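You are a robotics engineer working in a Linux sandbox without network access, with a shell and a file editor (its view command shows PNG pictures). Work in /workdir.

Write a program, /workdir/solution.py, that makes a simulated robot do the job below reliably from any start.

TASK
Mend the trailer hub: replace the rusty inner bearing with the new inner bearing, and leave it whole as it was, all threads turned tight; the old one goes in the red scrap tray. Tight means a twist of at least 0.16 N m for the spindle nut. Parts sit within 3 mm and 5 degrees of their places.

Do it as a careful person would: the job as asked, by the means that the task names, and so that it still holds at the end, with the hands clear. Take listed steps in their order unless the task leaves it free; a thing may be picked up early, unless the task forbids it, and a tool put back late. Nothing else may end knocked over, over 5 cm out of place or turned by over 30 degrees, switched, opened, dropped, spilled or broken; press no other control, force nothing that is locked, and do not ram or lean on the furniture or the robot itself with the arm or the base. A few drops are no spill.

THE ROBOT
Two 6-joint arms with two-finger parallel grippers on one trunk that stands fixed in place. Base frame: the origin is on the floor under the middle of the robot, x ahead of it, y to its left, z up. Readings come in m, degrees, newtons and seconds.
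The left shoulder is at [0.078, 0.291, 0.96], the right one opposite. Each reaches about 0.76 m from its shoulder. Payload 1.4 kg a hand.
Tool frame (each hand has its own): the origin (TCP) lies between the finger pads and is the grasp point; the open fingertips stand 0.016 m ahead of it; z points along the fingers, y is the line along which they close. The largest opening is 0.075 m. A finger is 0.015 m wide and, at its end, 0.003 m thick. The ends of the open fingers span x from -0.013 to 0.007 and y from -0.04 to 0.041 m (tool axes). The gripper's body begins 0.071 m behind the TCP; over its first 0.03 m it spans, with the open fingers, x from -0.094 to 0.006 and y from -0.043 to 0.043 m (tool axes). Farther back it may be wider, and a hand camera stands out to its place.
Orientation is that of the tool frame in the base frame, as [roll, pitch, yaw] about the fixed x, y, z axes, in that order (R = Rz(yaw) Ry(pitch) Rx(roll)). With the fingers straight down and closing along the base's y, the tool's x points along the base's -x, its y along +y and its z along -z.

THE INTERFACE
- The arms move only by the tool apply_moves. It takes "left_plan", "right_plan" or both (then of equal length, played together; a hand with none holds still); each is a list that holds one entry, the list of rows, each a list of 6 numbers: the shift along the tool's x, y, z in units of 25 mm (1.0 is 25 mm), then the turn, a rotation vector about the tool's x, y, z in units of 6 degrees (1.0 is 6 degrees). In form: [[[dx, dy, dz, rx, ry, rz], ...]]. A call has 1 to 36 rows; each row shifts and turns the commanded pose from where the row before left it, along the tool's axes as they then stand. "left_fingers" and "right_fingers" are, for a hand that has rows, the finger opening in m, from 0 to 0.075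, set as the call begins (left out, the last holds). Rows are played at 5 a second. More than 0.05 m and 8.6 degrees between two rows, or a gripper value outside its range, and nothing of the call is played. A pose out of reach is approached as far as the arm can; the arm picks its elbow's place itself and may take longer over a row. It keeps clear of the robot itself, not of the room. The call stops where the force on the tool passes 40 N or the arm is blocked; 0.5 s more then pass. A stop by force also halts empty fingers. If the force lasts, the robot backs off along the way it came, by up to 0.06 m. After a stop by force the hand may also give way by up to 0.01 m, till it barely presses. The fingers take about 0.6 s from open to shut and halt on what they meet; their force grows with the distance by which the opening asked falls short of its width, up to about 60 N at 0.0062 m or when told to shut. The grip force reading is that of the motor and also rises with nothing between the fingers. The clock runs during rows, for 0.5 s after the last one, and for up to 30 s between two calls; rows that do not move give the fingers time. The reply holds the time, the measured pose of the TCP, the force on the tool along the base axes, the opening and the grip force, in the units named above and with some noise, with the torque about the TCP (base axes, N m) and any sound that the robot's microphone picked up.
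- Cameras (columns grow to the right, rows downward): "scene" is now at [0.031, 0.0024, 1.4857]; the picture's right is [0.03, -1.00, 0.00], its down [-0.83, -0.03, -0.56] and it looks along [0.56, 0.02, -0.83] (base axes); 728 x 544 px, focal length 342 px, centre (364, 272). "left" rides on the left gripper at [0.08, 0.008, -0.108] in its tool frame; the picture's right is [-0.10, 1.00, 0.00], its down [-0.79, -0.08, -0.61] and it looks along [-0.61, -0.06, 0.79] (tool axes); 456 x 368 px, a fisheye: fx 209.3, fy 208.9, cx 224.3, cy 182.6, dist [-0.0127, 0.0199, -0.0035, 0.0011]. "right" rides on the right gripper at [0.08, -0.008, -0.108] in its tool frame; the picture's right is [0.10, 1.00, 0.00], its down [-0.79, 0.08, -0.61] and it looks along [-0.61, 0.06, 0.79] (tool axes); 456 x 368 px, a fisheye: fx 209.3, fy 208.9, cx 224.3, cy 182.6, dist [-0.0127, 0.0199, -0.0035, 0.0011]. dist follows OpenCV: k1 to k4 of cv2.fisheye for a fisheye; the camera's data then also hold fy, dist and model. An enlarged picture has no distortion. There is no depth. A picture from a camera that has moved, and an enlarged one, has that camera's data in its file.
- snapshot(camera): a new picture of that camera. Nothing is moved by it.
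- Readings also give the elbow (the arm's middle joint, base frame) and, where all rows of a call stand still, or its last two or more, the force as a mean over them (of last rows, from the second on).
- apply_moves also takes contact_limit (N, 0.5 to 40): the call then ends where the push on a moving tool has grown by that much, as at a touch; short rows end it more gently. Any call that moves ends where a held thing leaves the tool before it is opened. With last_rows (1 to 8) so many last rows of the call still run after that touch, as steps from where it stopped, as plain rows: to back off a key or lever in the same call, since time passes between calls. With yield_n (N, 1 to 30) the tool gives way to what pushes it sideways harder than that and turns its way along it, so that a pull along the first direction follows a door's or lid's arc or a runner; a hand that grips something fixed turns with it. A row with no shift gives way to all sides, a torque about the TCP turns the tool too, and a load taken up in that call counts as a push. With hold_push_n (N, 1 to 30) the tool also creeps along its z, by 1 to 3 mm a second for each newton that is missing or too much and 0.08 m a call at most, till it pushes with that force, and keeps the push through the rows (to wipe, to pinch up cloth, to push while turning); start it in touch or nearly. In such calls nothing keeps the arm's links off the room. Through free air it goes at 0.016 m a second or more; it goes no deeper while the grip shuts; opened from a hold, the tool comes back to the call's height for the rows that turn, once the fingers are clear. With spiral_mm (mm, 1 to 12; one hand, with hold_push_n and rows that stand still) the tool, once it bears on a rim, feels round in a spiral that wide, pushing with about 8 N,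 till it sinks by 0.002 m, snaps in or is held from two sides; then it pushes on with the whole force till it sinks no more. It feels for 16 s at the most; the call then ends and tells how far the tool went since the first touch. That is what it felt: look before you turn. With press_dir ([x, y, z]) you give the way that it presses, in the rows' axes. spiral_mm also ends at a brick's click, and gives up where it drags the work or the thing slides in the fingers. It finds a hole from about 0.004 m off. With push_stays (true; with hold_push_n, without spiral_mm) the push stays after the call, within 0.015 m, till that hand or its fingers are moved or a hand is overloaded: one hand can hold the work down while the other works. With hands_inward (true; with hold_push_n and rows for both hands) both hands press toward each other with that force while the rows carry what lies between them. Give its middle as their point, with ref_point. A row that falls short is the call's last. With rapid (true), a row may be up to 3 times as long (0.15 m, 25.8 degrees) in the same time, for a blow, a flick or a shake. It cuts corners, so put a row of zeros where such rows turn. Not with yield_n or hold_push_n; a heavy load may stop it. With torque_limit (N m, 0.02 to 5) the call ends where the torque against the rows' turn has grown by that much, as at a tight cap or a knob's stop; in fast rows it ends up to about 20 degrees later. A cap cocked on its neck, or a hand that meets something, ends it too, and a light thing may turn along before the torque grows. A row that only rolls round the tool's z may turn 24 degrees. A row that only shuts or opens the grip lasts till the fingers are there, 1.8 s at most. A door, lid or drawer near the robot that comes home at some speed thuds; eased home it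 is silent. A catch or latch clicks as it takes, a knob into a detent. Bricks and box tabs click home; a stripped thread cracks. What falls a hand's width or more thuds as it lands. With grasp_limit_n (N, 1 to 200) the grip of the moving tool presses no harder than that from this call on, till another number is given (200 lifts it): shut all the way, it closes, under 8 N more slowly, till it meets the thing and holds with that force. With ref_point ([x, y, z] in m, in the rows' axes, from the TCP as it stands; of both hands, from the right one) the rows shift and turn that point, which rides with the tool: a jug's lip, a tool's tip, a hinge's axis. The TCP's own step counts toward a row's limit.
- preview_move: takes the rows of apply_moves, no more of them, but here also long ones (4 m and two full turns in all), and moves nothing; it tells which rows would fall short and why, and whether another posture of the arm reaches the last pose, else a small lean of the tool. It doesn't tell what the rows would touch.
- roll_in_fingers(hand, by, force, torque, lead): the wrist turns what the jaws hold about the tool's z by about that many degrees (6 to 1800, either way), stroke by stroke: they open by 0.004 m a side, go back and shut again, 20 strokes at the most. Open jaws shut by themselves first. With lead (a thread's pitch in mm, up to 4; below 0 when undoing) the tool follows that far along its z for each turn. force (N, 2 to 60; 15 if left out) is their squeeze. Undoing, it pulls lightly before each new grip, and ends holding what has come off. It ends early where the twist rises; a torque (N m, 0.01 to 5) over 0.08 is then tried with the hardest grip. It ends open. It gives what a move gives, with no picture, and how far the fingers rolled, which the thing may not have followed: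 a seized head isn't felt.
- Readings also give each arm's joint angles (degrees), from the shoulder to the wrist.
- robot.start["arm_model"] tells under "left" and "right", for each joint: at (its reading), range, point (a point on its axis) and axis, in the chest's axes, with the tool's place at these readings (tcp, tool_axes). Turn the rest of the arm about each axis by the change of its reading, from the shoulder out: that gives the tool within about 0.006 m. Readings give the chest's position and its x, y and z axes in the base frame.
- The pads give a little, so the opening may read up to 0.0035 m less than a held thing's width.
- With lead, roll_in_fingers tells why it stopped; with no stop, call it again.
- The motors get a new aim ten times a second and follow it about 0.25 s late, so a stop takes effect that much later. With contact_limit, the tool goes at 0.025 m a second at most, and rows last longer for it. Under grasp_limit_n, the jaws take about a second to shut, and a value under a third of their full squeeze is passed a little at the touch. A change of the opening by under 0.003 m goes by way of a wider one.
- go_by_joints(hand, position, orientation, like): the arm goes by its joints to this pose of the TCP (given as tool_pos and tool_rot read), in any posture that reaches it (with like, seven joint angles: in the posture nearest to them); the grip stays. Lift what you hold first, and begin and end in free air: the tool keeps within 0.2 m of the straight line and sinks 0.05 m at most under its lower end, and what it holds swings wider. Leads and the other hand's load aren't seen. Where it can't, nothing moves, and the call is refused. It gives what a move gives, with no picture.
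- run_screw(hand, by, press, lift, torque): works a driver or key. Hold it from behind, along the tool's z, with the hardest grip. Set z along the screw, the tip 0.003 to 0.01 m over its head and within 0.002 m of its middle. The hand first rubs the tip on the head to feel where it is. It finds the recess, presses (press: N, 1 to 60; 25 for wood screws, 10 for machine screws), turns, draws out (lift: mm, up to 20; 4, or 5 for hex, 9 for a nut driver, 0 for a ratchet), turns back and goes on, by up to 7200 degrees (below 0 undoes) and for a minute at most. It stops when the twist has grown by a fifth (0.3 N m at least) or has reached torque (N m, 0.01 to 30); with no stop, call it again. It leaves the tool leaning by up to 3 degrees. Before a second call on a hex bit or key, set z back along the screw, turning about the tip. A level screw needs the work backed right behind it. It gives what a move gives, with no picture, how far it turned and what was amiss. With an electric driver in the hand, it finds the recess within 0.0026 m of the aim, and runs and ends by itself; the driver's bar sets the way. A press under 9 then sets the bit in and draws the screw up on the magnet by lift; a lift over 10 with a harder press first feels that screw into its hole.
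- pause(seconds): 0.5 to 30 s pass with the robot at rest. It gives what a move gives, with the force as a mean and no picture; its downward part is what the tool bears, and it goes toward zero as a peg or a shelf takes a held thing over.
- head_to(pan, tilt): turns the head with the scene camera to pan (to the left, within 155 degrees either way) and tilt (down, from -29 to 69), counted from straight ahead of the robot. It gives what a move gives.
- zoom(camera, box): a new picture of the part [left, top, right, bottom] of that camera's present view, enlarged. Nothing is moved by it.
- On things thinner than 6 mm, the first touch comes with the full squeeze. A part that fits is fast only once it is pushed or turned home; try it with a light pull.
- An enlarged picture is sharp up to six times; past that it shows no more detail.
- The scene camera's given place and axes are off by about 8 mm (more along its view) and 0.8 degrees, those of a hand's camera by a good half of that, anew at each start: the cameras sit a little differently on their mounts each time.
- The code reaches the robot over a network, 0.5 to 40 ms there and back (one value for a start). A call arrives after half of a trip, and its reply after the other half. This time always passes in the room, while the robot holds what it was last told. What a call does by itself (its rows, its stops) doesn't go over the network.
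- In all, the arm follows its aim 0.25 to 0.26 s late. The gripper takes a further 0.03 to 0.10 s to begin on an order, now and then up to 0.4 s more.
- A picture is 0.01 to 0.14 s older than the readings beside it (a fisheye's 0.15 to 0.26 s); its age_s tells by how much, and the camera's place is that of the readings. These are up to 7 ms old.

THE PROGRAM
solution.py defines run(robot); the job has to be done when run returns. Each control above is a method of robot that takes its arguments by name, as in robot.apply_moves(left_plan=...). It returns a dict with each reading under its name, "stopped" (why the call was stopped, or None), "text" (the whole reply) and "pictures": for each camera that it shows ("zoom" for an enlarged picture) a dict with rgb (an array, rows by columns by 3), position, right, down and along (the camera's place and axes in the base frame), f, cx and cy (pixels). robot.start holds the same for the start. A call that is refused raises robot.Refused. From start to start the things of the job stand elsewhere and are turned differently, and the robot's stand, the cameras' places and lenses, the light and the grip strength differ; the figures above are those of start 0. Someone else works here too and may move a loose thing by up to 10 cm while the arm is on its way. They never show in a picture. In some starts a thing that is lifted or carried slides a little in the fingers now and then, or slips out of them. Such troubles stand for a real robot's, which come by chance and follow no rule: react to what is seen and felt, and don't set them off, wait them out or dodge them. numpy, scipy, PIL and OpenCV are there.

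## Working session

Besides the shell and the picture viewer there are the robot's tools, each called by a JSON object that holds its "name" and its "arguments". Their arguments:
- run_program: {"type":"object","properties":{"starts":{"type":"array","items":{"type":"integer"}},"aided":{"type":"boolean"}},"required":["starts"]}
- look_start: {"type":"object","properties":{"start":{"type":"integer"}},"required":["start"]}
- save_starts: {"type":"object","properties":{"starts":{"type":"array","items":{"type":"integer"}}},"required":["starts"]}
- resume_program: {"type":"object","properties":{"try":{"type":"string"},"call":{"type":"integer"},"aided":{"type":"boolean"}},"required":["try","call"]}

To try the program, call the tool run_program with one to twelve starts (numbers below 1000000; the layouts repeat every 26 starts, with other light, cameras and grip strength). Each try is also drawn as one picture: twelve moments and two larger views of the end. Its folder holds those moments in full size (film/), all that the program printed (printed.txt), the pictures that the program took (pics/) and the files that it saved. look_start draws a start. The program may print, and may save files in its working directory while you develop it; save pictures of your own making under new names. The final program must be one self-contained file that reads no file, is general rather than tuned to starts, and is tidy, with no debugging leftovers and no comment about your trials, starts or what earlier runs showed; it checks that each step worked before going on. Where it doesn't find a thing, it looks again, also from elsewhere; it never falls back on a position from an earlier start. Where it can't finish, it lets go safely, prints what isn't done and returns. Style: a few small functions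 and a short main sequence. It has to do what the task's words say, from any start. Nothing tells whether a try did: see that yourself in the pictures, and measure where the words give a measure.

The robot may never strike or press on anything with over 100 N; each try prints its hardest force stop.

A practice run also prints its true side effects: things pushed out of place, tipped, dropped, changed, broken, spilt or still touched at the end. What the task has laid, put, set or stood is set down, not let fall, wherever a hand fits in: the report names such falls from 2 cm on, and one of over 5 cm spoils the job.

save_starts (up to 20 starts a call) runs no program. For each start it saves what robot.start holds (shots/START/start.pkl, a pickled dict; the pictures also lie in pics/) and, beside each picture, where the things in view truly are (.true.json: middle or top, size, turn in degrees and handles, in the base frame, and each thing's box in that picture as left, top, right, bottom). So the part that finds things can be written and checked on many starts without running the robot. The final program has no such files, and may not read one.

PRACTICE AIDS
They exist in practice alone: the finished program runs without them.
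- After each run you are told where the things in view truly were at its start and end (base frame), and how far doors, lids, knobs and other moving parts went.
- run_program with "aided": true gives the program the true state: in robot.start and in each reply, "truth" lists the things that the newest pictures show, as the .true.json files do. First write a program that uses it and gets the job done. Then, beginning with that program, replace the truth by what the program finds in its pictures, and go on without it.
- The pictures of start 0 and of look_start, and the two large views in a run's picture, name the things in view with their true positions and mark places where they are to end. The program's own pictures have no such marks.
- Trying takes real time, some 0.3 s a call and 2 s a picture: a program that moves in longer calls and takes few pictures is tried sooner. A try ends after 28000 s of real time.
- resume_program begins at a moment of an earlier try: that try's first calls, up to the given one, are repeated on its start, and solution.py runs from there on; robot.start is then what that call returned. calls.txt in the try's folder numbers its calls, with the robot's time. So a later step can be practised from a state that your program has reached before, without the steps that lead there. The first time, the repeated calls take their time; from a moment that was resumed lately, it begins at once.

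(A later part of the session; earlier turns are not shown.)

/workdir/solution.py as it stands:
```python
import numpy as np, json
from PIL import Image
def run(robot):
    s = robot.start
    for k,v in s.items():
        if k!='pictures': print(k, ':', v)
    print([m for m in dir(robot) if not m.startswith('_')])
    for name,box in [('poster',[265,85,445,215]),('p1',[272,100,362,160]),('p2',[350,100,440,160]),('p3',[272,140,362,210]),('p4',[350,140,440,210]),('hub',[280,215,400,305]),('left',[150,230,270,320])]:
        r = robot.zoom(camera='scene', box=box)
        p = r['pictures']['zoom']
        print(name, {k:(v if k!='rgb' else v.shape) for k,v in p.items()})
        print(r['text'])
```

View /tmp/a.png

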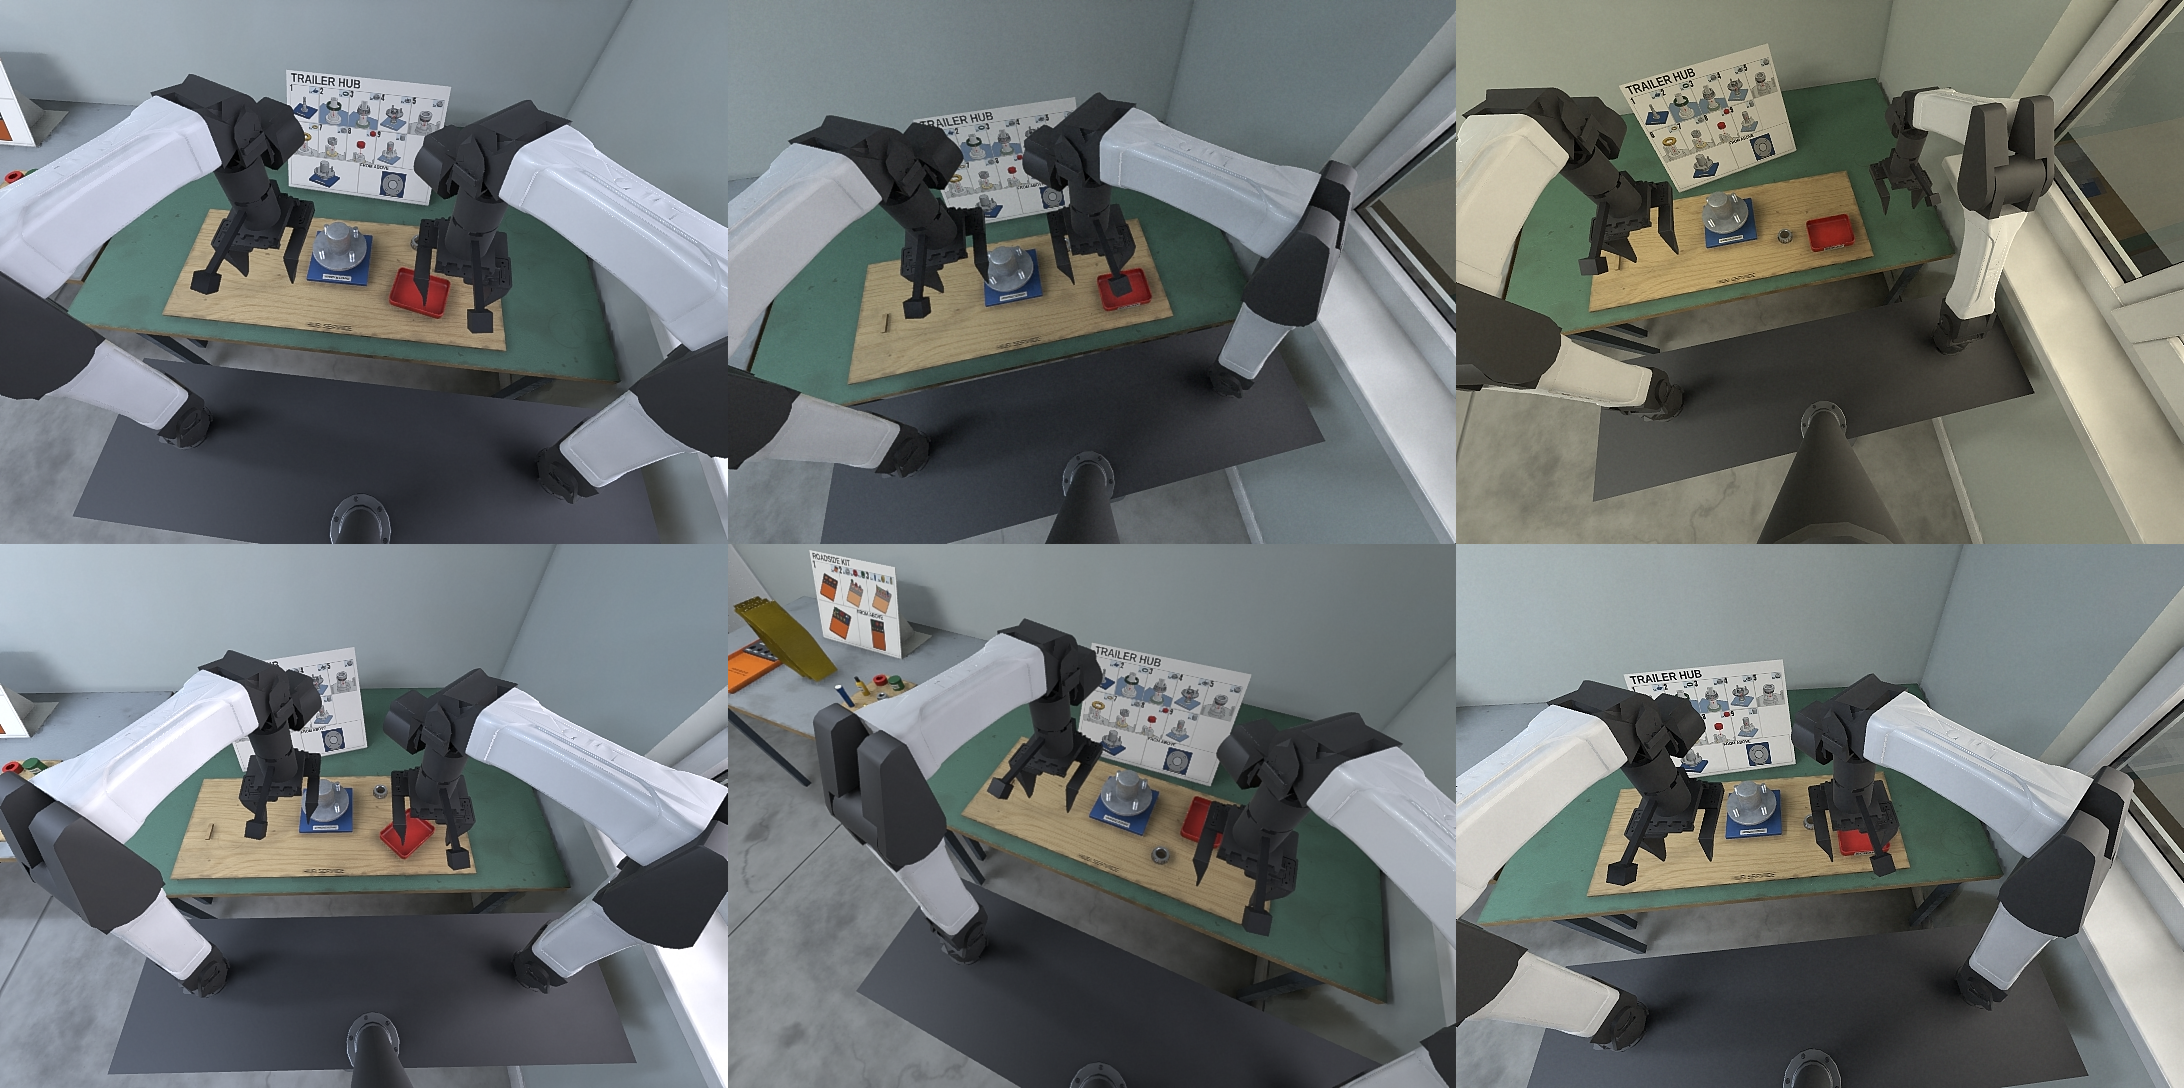

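View /tmp/b.png

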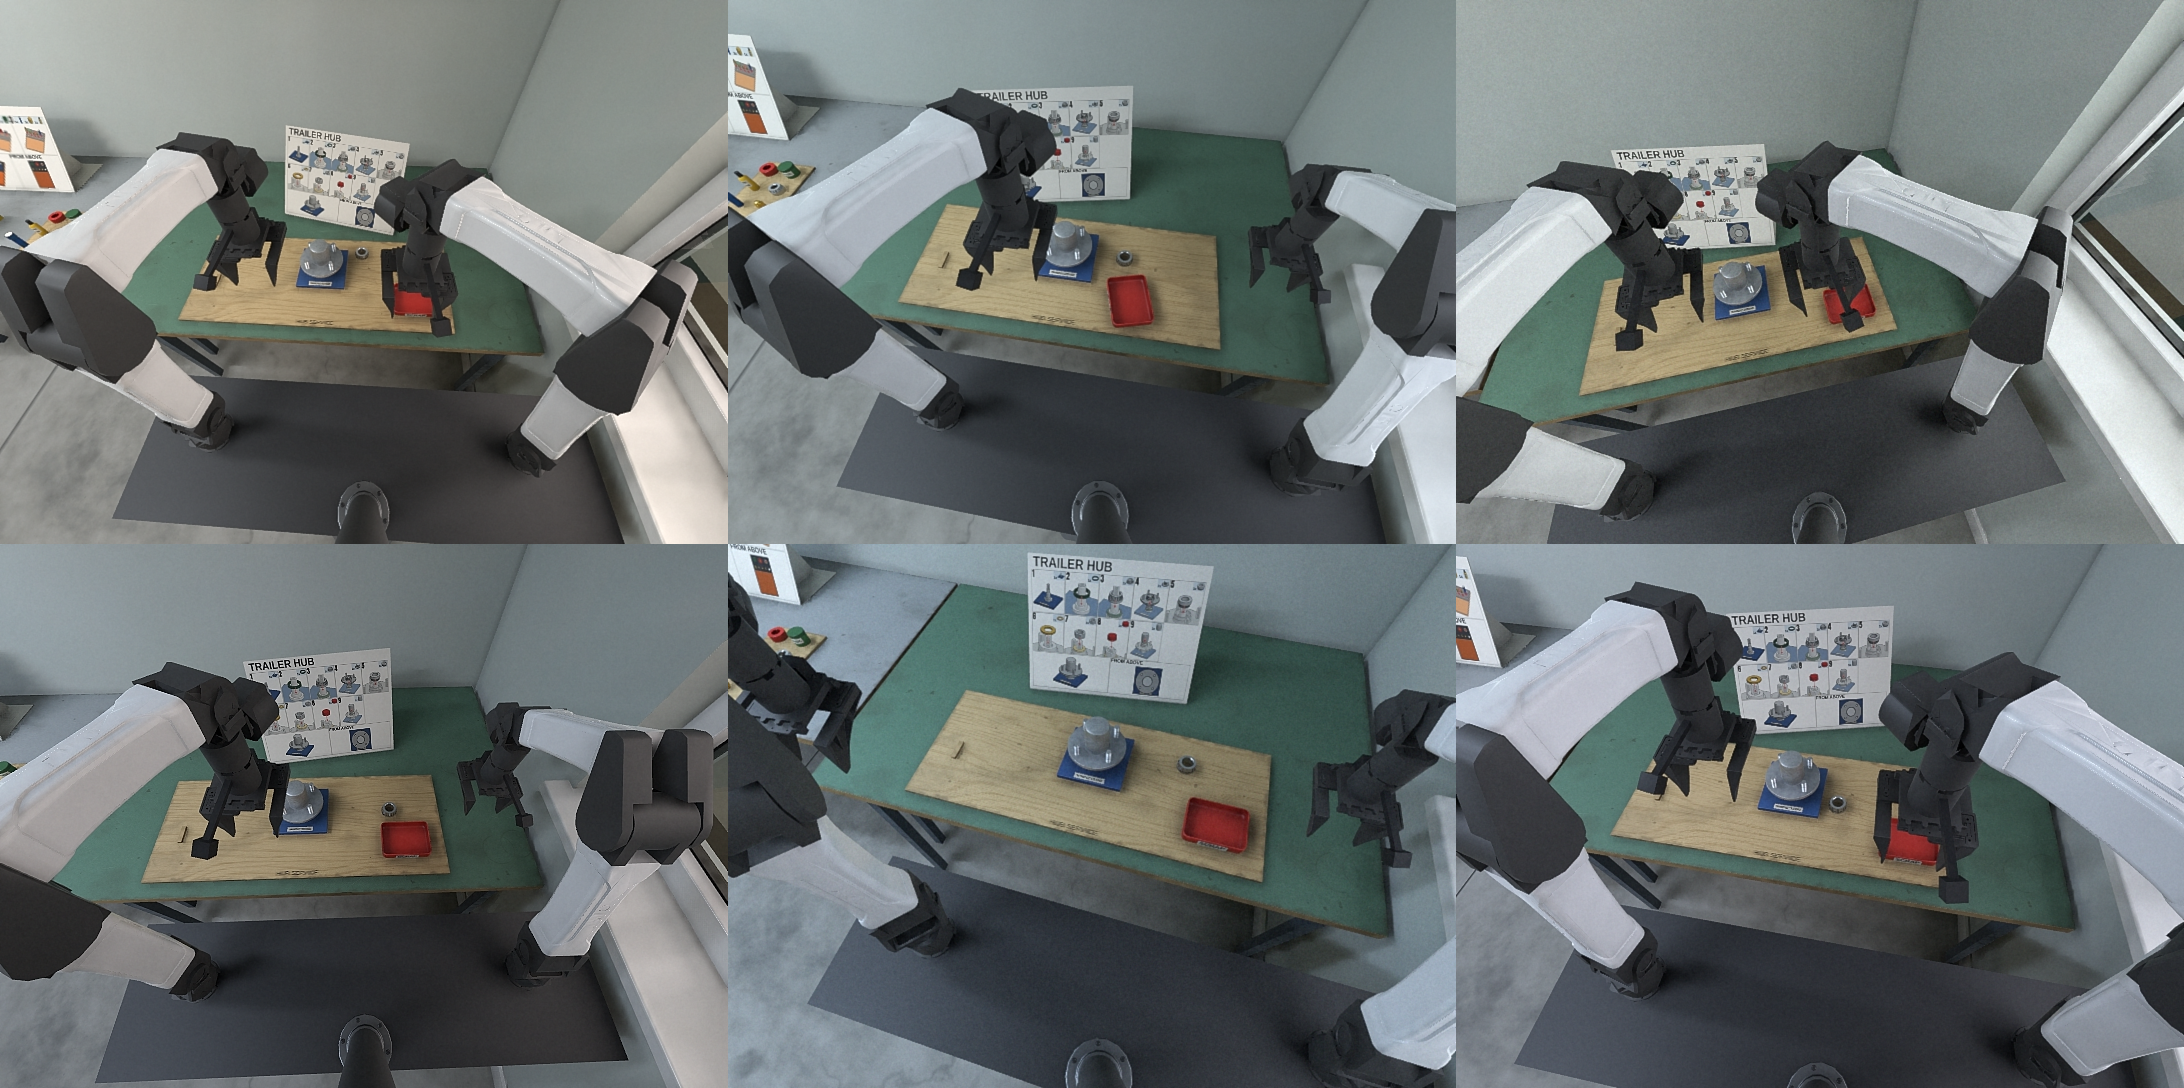

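```bash
mkdir -p /workdir/dev; cd /workdir; cat > dev/kin.py <<'EOF'
import numpy as np
from scipy.spatial.transform import Rotation as Rot
def rot(v): return Rot.from_rotvec(v).as_matrix()
def rotvec(R): return Rot.from_matrix(R).as_rotvec()
J=[0,1,3,4,5,6]
class Kin:
    def __init__(s, start, hand):
        m=start['arm_model'][hand]
        s.at=np.radians(np.array(m['at'])[J]); s.range=np.radians(np.array(m['range'])[J])
        C=np.array(start['chest axes']).T; c=np.array(start['chest position'])
        s.pt=np.array(m['point'])[J]@C.T+c; s.ax=np.array(m['axis'])[J]@C.T
        s.ax/=np.linalg.norm(s.ax,axis=1)[:,None]
        s.tcp=C@np.array(m['tcp'])+c; s.R=Rot.from_matrix(C@np.array(m['tool_axes']).T).as_matrix()
    def fk(s,q):
        R=np.eye(3); t=np.zeros(3); P=[];A=[]
        for p,a,d in zip(s.pt,s.ax,q-s.at):
            P.append(R@p+t); A.append(R@a)
            r=rot(a*d); t=t+R@(p-r@p); R=R@r
        p=R@s.tcp+t; P=np.array(P);A=np.array(A)
        return p,R@s.R,np.vstack([np.cross(A,p-P).T,A.T])
    def ik(s,p,R,q=None):
        q=(s.at if q is None else q).copy()
        for i in range(100):
            pp,RR,Jm=s.fk(q); e=np.r_[p-pp,rotvec(R@RR.T)]
            if np.abs(e).max()<1e-5: break
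            W=np.diag([1,1,1,.3,.3,.3]); A=W@Jm
            dq=np.linalg.solve(A.T@A+1e-5*np.eye(6),A.T@W@e)
            q=np.clip(q+dq*min(1,.3/np.abs(dq).max()),s.range[:,0],s.range[:,1])
        return q,np.linalg.norm(e[:3])+.3*np.linalg.norm(e[3:])
DOWN=np.diag([-1.,1,-1])
def ori(yaw,tilt=0):
    "fingers down, leaning away from the camera side by tilt"
    return rot([0,0,np.radians(yaw)])@rot([0,-np.radians(tilt),0])@DOWN
EOF
cat > /tmp/t.py <<'EOF'
import sys,pickle; sys.path.insert(0,'/workdir/dev')
from kin import *
np.set_printoptions(precision=1,suppress=True,linewidth=200)
s=pickle.load(open('/workdir/shots/0/start.pkl','rb'))
k=Kin(s,'left')
for xy in [(0.54,0.115),(0.54,0.165),(0.49,0.115),(0.44,0.115)]:
  for z in [0.85,0.88,0.93]:
    ok=[]
    for yaw in range(-150,151,10):
        q,e=k.ik(np.array([*xy,z]),ori(yaw))
        if e<1e-3: ok.append((yaw,int(np.degrees(q[2]))))
    print(xy,z,ok)
for tilt in [10,20,30,45]:
  for z in [0.79,0.85,0.93]:
    q,e=k.ik(np.array([.54,.115,z]),ori(-21,tilt)); print(tilt,z,np.degrees(q),round(e,4))
EOF
python3 /tmp/t.py
```

```text
(0.54, 0.115) 0.85 [(-140, 48), (-130, 43), (-120, 35), (-110, 24), (70, 27), (80, 37), (90, 44), (100, 49)]
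(0.54, 0.115) 0.88 [(-140, 41), (-130, 34), (90, 36), (100, 42)]
(0.54, 0.115) 0.93 []
(0.54, 0.165) 0.85 [(-130, 56), (-120, 52), (-110, 46), (-100, 40), (-90, 32), (50, 21), (60, 33), (70, 41), (80, 47), (90, 52), (100, 57)]
(0.54, 0.165) 0.88 [(-130, 50), (-120, 45), (-110, 39), (-100, 30), (70, 31), (80, 40), (90, 46), (100, 51)]
(0.54, 0.165) 0.93 []
(0.49, 0.115) 0.85 [(-140, 72), (-130, 69), (-120, 65), (-110, 62), (-100, 57), (-90, 53), (-80, 49), (-70, 45), (-60, 41), (-50, 37), (-40, 34), (-30, 33), (-20, 32), (-10, 34), (0, 36), (10, 40), (20, 43), (30, 48), (40, 52), (50, 56), (60, 60), (70, 64), (80, 68), (90, 71)]
(0.49, 0.115) 0.88 [(-140, 68), (-130, 64), (-120, 60), (-110, 56), (-100, 52), (-90, 47), (-80, 42), (-70, 37), (-60, 31), (10, 29), (20, 35), (30, 40), (40, 45), (50, 50), (60, 55), (70, 59), (80, 63), (90, 67)]
(0.49, 0.115) 0.93 [(-140, 57), (-130, 53), (-120, 48), (-110, 43), (60, 41), (70, 46), (80, 51), (90, 56)]
(0.44, 0.115) 0.85 [(-140, 89), (-130, 86), (-120, 83), (-110, 81), (-100, 78), (-90, 75), (-80, 72), (-70, 70), (-60, 68), (-50, 66), (-40, 65), (-30, 65), (-20, 65), (-10, 65), (0, 67), (10, 68), (20, 70), (30, 73), (40, 75), (50, 78), (60, 81), (70, 84), (80, 87), (90, 89)]
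(0.44, 0.115) 0.88 [(-140, 85), (-130, 82), (-120, 79), (-110, 76), (-100, 73), (-90, 71), (-80, 68), (-70, 65), (-60, 63), (-50, 61), (-40, 60), (-30, 60), (-20, 60), (-10, 60), (0, 62), (10, 63), (20, 66), (30, 68), (40, 71), (50, 74), (60, 77), (70, 80), (80, 83), (90, 85)]
(0.44, 0.115) 0.93 [(-140, 76), (-130, 73), (-120, 70), (-110, 67), (-100, 64), (-90, 60), (-80, 57), (-70, 54), (-60, 52), (-50, 50), (-40, 48), (-30, 47), (-20, 47), (-10, 48), (0, 50), (10, 52), (20, 55), (30, 58), (40, 61), (50, 64), (60, 68), (70, 71), (80, 74), (90, 77)]
10 0.79 [21.1 68.1 41.1 60.8 90.   0.1] 0.0
10 0.85 [21.1 69.6 24.5 75.9 90.   0.1] 0.0
10 0.93 [21.1 63.2 20.4 81.2 90.   0.1] 0.0468
20 0.79 [21.1 54.6 68.2 37.3 90.   0.1] 0.0
20 0.85 [21.1 50.6 61.5 47.9 90.   0.1] 0.0
20 0.93 [21.1 51.1 42.3 66.6 90.   0.1] 0.0
30 0.79 [21.1 46.5 86.1 17.4 90.   0.1] 0.0
30 0.85 [21.1 40.9 81.1 27.9 90.   0.1] 0.0
30 0.93 [21.1 37.4 68.5 44.1 90.   0.1] 0.0
45 0.79 [ 21.1  40.1 106.3 -11.4  90.1   0.1] 0.0
45 0.85 [ 21.1  32.2 103.1  -0.4  90.1   0.1] 0.0
45 0.93 [21.1 25.3 94.1 15.7 90.1  0.1] 0.0
```

{"name": "save_starts", "arguments": {"starts": [13,14,15,16,17,18,19,20,21,22,23,24,25]}}

```text
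shots/13: start.pkl, pics/000_scene.true.json, pics/000_right.true.json, pics/000_left.true.json
shots/14: start.pkl, pics/000_scene.true.json, pics/000_right.true.json, pics/000_left.true.json
shots/15: start.pkl, pics/000_scene.true.json, pics/000_right.true.json, pics/000_left.true.json
shots/16: start.pkl, pics/000_scene.true.json, pics/000_right.true.json, pics/000_left.true.json
shots/17: start.pkl, pics/000_scene.true.json, pics/000_right.true.json, pics/000_left.true.json
shots/18: start.pkl, pics/000_scene.true.json, pics/000_right.true.json, pics/000_left.true.json
shots/19: start.pkl, pics/000_scene.true.json, pics/000_right.true.json, pics/000_left.true.json
shots/20: start.pkl, pics/000_scene.true.json, pics/000_right.true.json, pics/000_left.true.json
shots/21: start.pkl, pics/000_scene.true.json, pics/000_right.true.json, pics/000_left.true.json
shots/22: start.pkl, pics/000_scene.true.json, pics/000_right.true.json, pics/000_left.true.json
shots/23: start.pkl, pics/000_scene.true.json, pics/000_right.true.json, pics/000_left.true.json
shots/24: start.pkl, pics/000_scene.true.json, pics/000_right.true.json, pics/000_left.true.json
shots/25: start.pkl, pics/000_scene.true.json, pics/000_right.true.json, pics/000_left.true.json
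```

```bash
cd /workdir; cat > /tmp/t.py <<'EOF'
import json,glob,pickle
from PIL import Image
for i in range(26):
    s=pickle.load(open(f'shots/{i}/start.pkl','rb'))
    d={}
    for c in ['scene','left','right']:
        for x in json.load(open(f'shots/{i}/pics/000_{c}.true.json'))['things']: d[x['name']]=x
    g=lambda n:(d[n]['centre'][:2],d[n]['yaw']) if n in d else None
    print(i, s['left_tool_pos'],s['right_tool_pos'], g('spindle stand'),g('new inner bearing'),g('red scrap tray'), d['spindle stand']['centre'][2], [n for n in d if n not in ['new inner bearing','four stud aluminum hub','tall dust cap','scrap','red scrap tray','hub job board','spindle stand']])
W=Image.new('RGB',(485*4,363*3))
for k in range(12):
    W.paste(Image.open(f'shots/{k+14}/pics/000_scene.png').resize((485,363)),(485*(k%4),363*(k//4)))
W.save('/tmp/a.png')
EOF
python3 /tmp/t.py
```

```text
0 [0.2936, 0.1603, 1.0264] [0.2506, -0.1096, 1.0266] ([0.54, 0.115], -90.0) ([0.492, -0.052], 95.0) ([0.435, -0.175], -90.0) 0.805 []
1 [0.2786, 0.1836, 1.0268] [0.2558, -0.0967, 1.0264] ([0.49, 0.115], -90.0) ([0.558, -0.084], 45.0) ([0.407, -0.088], 77.0) 0.805 []
2 [0.2943, 0.1566, 1.0268] [0.2617, -0.0798, 1.0265] ([0.44, 0.115], -90.0) ([0.512, -0.042], -12.0) ([0.335, -0.175], -90.0) 0.805 []
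3 [0.3088, 0.2456, 1.0263] [0.4007, -0.3003, 0.8844] ([0.54, 0.165], -90.0) ([0.456, 0.008], -29.0) ([0.435, -0.125], -90.0) 0.805 []
4 [0.3, 0.148, 1.0265] [0.2547, -0.0997, 1.0266] ([0.49, 0.115], -90.0) ([0.552, -0.045], -136.0) ([0.405, -0.112], 132.0) 0.805 []
5 [0.3094, 0.2446, 1.0267] [0.2641, -0.0702, 1.0254] ([0.54, 0.165], -90.0) ([0.429, 0.031], 49.0) ([0.566, -0.048], 178.0) 0.805 []
6 [0.2825, 0.1785, 1.0263] [0.2595, -0.0887, 1.0267] ([0.54, 0.115], -90.0) ([0.496, -0.043], 50.0) ([0.435, -0.175], -90.0) 0.805 []
7 [0.3143, 0.2396, 1.0263] [0.2628, -0.0761, 1.0258] ([0.54, 0.165], -90.0) ([0.607, 0.044], 90.0) ([0.435, -0.125], -90.0) 0.805 []
8 [0.2719, 0.1934, 1.0266] [0.3993, -0.3005, 0.8844] ([0.49, 0.165], -90.0) ([0.501, 0.012], 78.0) ([0.376, -0.013], -165.0) 0.805 []
9 [0.2856, 0.1745, 1.0263] [0.2618, -0.081, 1.0266] ([0.49, 0.115], -90.0) ([0.552, -0.034], 123.0) ([0.385, -0.175], -90.0) 0.805 []
10 [0.2785, 0.1849, 1.0265] [0.3979, -0.3001, 0.8849] ([0.49, 0.165], -90.0) ([0.487, -0.089], -177.0) ([0.385, -0.125], -90.0) 0.805 []Traceback (most recent call last):
  File "/tmp/t.py", line 9, in <module>
    print(i, s['left_tool_pos'],s['right_tool_pos'], g('spindle stand'),g('new inner bearing'),g('red scrap tray'), d['spindle stand']['centre'][2], [n for n in d if n not in ['new inner bearing','four stud aluminum hub','tall dust cap','scrap','red scrap tray','hub job board','spindle stand']])
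                                                                                                                    ~^^^^^^^^^^^^^^^^^
KeyError: 'spindle stand'
```

View /tmp/a.png

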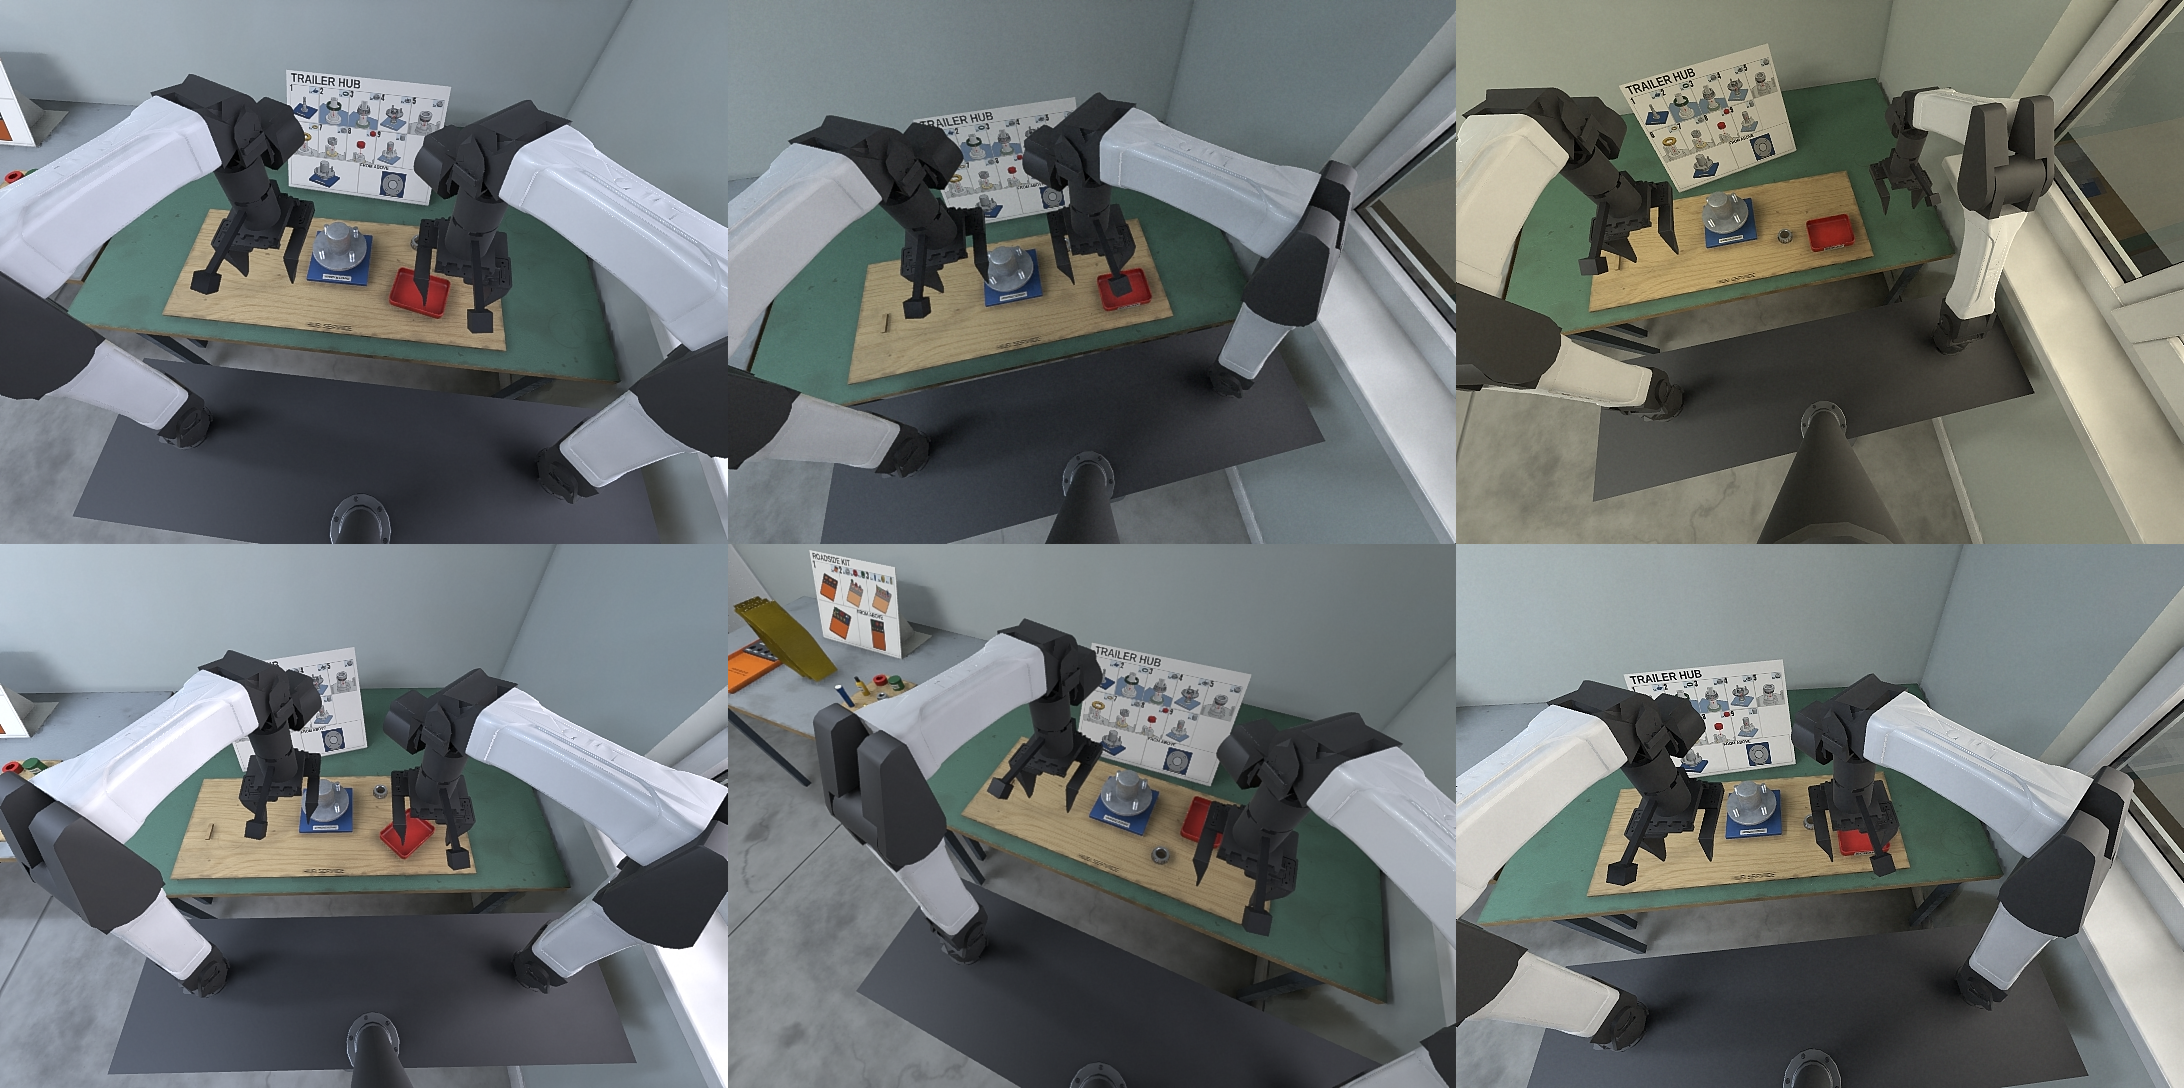

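```bash
cd /workdir; cat > /tmp/t.py <<'EOF'
import json,glob,pickle
for i in range(11,26):
    s=pickle.load(open(f'shots/{i}/start.pkl','rb'))
    d={}
    for c in ['scene','left','right']:
        for x in json.load(open(f'shots/{i}/pics/000_{c}.true.json'))['things']: d[x['name']]=x
    g=lambda n:(d[n]['centre'][:2],d[n]['yaw']) if n in d else None
    print(i, s['left_tool_pos'],s['right_tool_pos'], g('tall dust cap'),g('new inner bearing'),g('red scrap tray'), d['tall dust cap']['centre'][2], [n for n in d if n not in ['new inner bearing','four stud aluminum hub','tall dust cap','scrap','red scrap tray','hub job board','spindle stand']])
EOF
python3 /tmp/t.py
cat > dev/exp1.py <<'EOF'
import time
np.set_printoptions(precision=4,suppress=True,linewidth=200)
def pose(r,h): return np.array(r[h+'_tool_pos']), Rot.from_euler('xyz',r[h+'_tool_rot'],degrees=True).as_matrix()
def rows_to(p0,R0,p1,R1,step=.025,ang=6,n=None):
    w=rotvec(R0.T@R1)
    n=n or int(max(1,np.ceil(np.linalg.norm(p1-p0)/step),np.ceil(np.degrees(np.linalg.norm(w))/ang)))
    return [list(np.r_[(R0@rot(w*i/n)).T@(p1-p0)/n/.025,np.degrees(w)/n/6]) for i in range(n)]
def run(robot):
    r=robot.start
    cp,cR=pose(r,'left')
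    def mv(p,R,extra=0,**kw):
        nonlocal cp,cR
        t=time.time()
        rows=rows_to(cp,cR,np.array(p),R)+[[0]*6]*extra
        r=robot.apply_moves(left_plan=[rows],**kw); cp,cR=np.array(p),R
        mp,mR=pose(r,'left')
        print('t',r['t'],'cmd',cp,'err',(mp-cp)*1000,np.degrees(rotvec(mR@cR.T)).round(2),'F',r['left_wrist_force'],r['left_wrist_torque'],r['left_joint angles'],r['stopped'],list(r['pictures']),round(time.time()-t,1))
        return r
    r=mv(cp,cR); print(r['text']); print(r.keys())
    R=ori(-21,25)
    mv([.5,.13,.95],R)
    mv([.5,.13,.95],R)
    r=robot.pause(seconds=2); print(r['text'])
    for d in [1,2,3,4,6,8,6,4,2,0,-2,-4]:
        mv([.5,.13+d/1000,.95],R)
    for d in [2,4,6,8,10,12,10,8,6,4,2,0]:
        mv([.5,.126,.95+d/1000],R)
    mv([.54,.115,.90],R)
    for b in [[0,0,456,368],[110,90,340,275]]:
        z=robot.zoom(camera='left',box=b); print({k:(v if k!='rgb' else v.shape) for k,v in z['pictures']['zoom'].items()})
    r=robot.snapshot(camera='left'); print(r.keys(), r['text'])
    r=robot.preview_move(left_plan=[[[0,0,-4,0,0,0],[-4,0,0,0,0,0]]]); print(r)
    r=robot.go_by_joints(hand='left',position=[.54,.115,.9],orientation=list(Rot.from_matrix(ori(90,5)).as_euler('xyz',degrees=True))); print(r['text'])
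    r=robot.snapshot(camera='left')
    r=robot.snapshot(camera='scene')
EOF
cat dev/kin.py dev/exp1.py > solution.py
```

```text
11 [0.2282, 0.4941, 1.0276] [0.3991, -0.2996, 0.8844] ([0.54, 0.165], -90.0) ([0.579, -0.043], -5.0) ([0.435, -0.125], -90.0) 0.843 []
12 [0.3187, 0.2344, 1.0266] [0.2592, -0.0867, 1.0265] ([0.54, 0.165], -90.0) ([0.511, 0.049], -101.0) ([0.435, -0.125], -90.0) 0.843 []
13 [0.2245, 0.4972, 1.0256] [0.3999, -0.3002, 0.8844] ([0.49, 0.165], -90.0) ([0.58, 0.045], 7.0) ([0.385, -0.125], -90.0) 0.843 []
14 [0.2286, 0.4939, 1.0261] [0.3999, -0.2996, 0.8841] ([0.54, 0.165], -90.0) ([0.542, 0.035], -29.0) ([0.435, -0.125], -90.0) 0.843 []
15 [0.3193, 0.2315, 1.0265] [0.4003, -0.3008, 0.884] ([0.44, 0.165], -90.0) ([0.521, 0.01], -153.0) ([0.335, -0.125], -90.0) 0.843 []
16 [0.2608, 0.4589, 1.0251] [0.2496, -0.1133, 1.0265] ([0.44, 0.065], -90.0) ([0.498, -0.132], -96.0) ([0.382, -0.21], 12.0) 0.843 []
17 [0.236, 0.4825, 1.0258] [0.2625, -0.0744, 1.0262] ([0.49, 0.115], -90.0) ([0.518, -0.083], 131.0) ([0.387, -0.105], 73.0) 0.843 []
18 [0.2612, 0.4589, 1.025] [0.2975, -0.1538, 1.0266] ([0.44, 0.065], -90.0) ([0.442, -0.085], 17.0) ([0.402, -0.212], -88.0) 0.843 []
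19 [0.2431, 0.4769, 1.0256] [0.2656, -0.0668, 1.0252] ([0.49, 0.115], -90.0) ([0.503, -0.1], 144.0) ([0.385, -0.175], -90.0) 0.843 []
20 [0.3119, 0.2421, 1.0265] [0.3973, -0.2998, 0.8845] ([0.54, 0.165], -90.0) ([0.578, 0.0], -121.0) ([0.435, -0.125], -90.0) 0.843 []
21 [0.3165, 0.238, 1.0265] [0.4, -0.3003, 0.8842] ([0.54, 0.165], -90.0) ([0.54, -0.033], -95.0) ([0.435, -0.125], -90.0) 0.843 []
22 [0.3096, 0.2465, 1.0266] [0.2646, -0.0748, 1.0261] ([0.54, 0.165], -90.0) ([0.516, 0.03], 159.0) ([0.435, -0.125], -90.0) 0.843 []
23 [0.2409, 0.4789, 1.0244] [0.3998, -0.3009, 0.8844] ([0.49, 0.115], -90.0) ([0.557, -0.034], 166.0) ([0.424, -0.145], -155.0) 0.843 []
24 [0.272, 0.193, 1.0267] [0.3999, -0.3006, 0.8841] ([0.54, 0.165], -90.0) ([0.49, 0.004], -109.0) ([0.435, -0.125], -90.0) 0.843 []
25 [0.2719, 0.1926, 1.0265] [0.4003, -0.3, 0.8845] ([0.54, 0.165], -90.0) ([0.527, -0.067], 104.0) ([0.435, -0.125], -90.0) 0.843 []
```

{"name": "run_program", "arguments": {"starts": [0], "aided": true}}

```text
start 0: the program crashed; ended at 25 s after 34 calls; force stops 0; side effects: none; picture: runs/004_start0/film.png
truly, at the start (base frame, m): new inner bearing middle [0.492, -0.052, 0.758], turned 95.0 degrees; four stud aluminum hub middle [0.54, 0.115, 0.805], turned -90.0 degrees; tall dust cap middle [0.54, 0.115, 0.843], turned -90.0 degrees; scrap top [0.435, -0.175, 0.753], turned -90.0 degrees; red scrap tray middle [0.435, -0.175, 0.761], turned -90.0 degrees; hub job board middle [0.505, 0.115, 0.748], turned -90.0 degrees; spindle stand middle [0.54, 0.115, 0.805], turned -90.0 degrees
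truly, at the end (base frame, m): new inner bearing middle [0.492, -0.052, 0.758], turned 95.0 degrees; four stud aluminum hub middle [0.54, 0.115, 0.805], turned -90.0 degrees; tall dust cap middle [0.54, 0.115, 0.843], turned -90.0 degrees; scrap top [0.435, -0.175, 0.753], turned -90.0 degrees; spindle stand middle [0.54, 0.115, 0.805], turned -90.0 degrees; hub job board middle [0.505, 0.115, 0.748], turned -90.0 degrees; hub leaflet middle [0.846, 0.059, 0.873], turned -90.0 degrees; red scrap tray middle [0.435, -0.175, 0.761], turned -90.0 degrees
': 342.7, 'cx': 226.1, 'cy': 228.0, 'age_s': 0.221, 'rgb': (456, 456, 3)}
dict_keys(['stopped', 'text', 'taken', 'truth', 'pictures']) taken
{'stopped': None, 'text': "left hand would fall short: row 2 (row 2: the arm can't take that pose from this posture; short by 0.055 m and 0.0 degrees; no clear posture reaches the last pose from here; it does with the tool turned by [10.0, -27.0, 9.0] degrees about the base axes)", 'left hand would fall short': "row 2 (row 2: the arm can't take that pose from this posture; short by 0.055 m and 0.0 degrees; no clear posture reaches the last pose from here; it does with the tool turned by [10.0, -27.0, 9.0] degrees about the base axes)", 'truth': [{'name': 'new inner bearing', 'centre': [0.492, -0.052, 0.758], 'size': [0.045, 0.045, 0.018], 'yaw': 95.0, 'tilt': 0, 'foot_top_z': [0.749, 0.767]}, {'name': 'four stud aluminum hub', 'centre': [0.54, 0.115, 0.805], 'size': [0.132, 0.132, 0.066], 'yaw': -90.0, 'tilt': 0, 'foot_top_z': [0.772, 0.838]}, {'name': 'tall dust cap', 'centre': [0.54, 0.115, 0.843], 'size': [0.055, 0.055, 0.054], 'yaw': -90.0, 'tilt': 0, 'foot_top_z': [0.816, 0.87]}, {'name': 'scrap', 'top': [0.435, -0.175, 0.753], 'size': [0.124, 0.094], 'yaw': -90.0}, {'name': 'spindle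 stand', 'centre': [0.54, 0.115, 0.805], 'size': [0.15, 0.15, 0.112], 'yaw': -90.0, 'tilt': 0, 'foot_top_z': [0.749, 0.861]}, {'name': 'hub job board', 'centre': [0.505, 0.115, 0.748], 'size': [0.8, 0.33, 0.017], 'yaw': -90.0, 'tilt': 0, 'foot_top_z': [0.74, 0.757]}, {'name': 'hub leaflet', 'centre': [0.846, 0.059, 0.873], 'size': [0.42, 0.193, 0.265], 'yaw': -90.0, 'tilt': 0, 'foot_top_z': [0.74, 1.005]}, {'name': 'red scrap tray', 'centre': [0.435, -0.175, 0.761], 'size': [0.13, 0.1, 0.025], 'yaw': -90.0, 'tilt': 0, 'foot_top_z': [0.749, 0.774]}], 'pictures': {}}
Traceback (most recent call last):
  File "solution.py", line 66, in run
    r=robot.go_by_joints(hand='left',position=[.54,.115,.9],orientation=list(Rot.from_matrix(ori(90,5)).as_euler('xyz',degrees=True))); print(r['text'])
Refused: it found no way there; nothing moved
```

```bash
cd /workdir; cat runs/002*/printed.txt; ls runs/002*/pics | tr '\n' ' '
```

```text
cat: 'runs/002*/printed.txt': No such file or directory
ls: cannot access 'runs/002*/pics': No such file or directory
```

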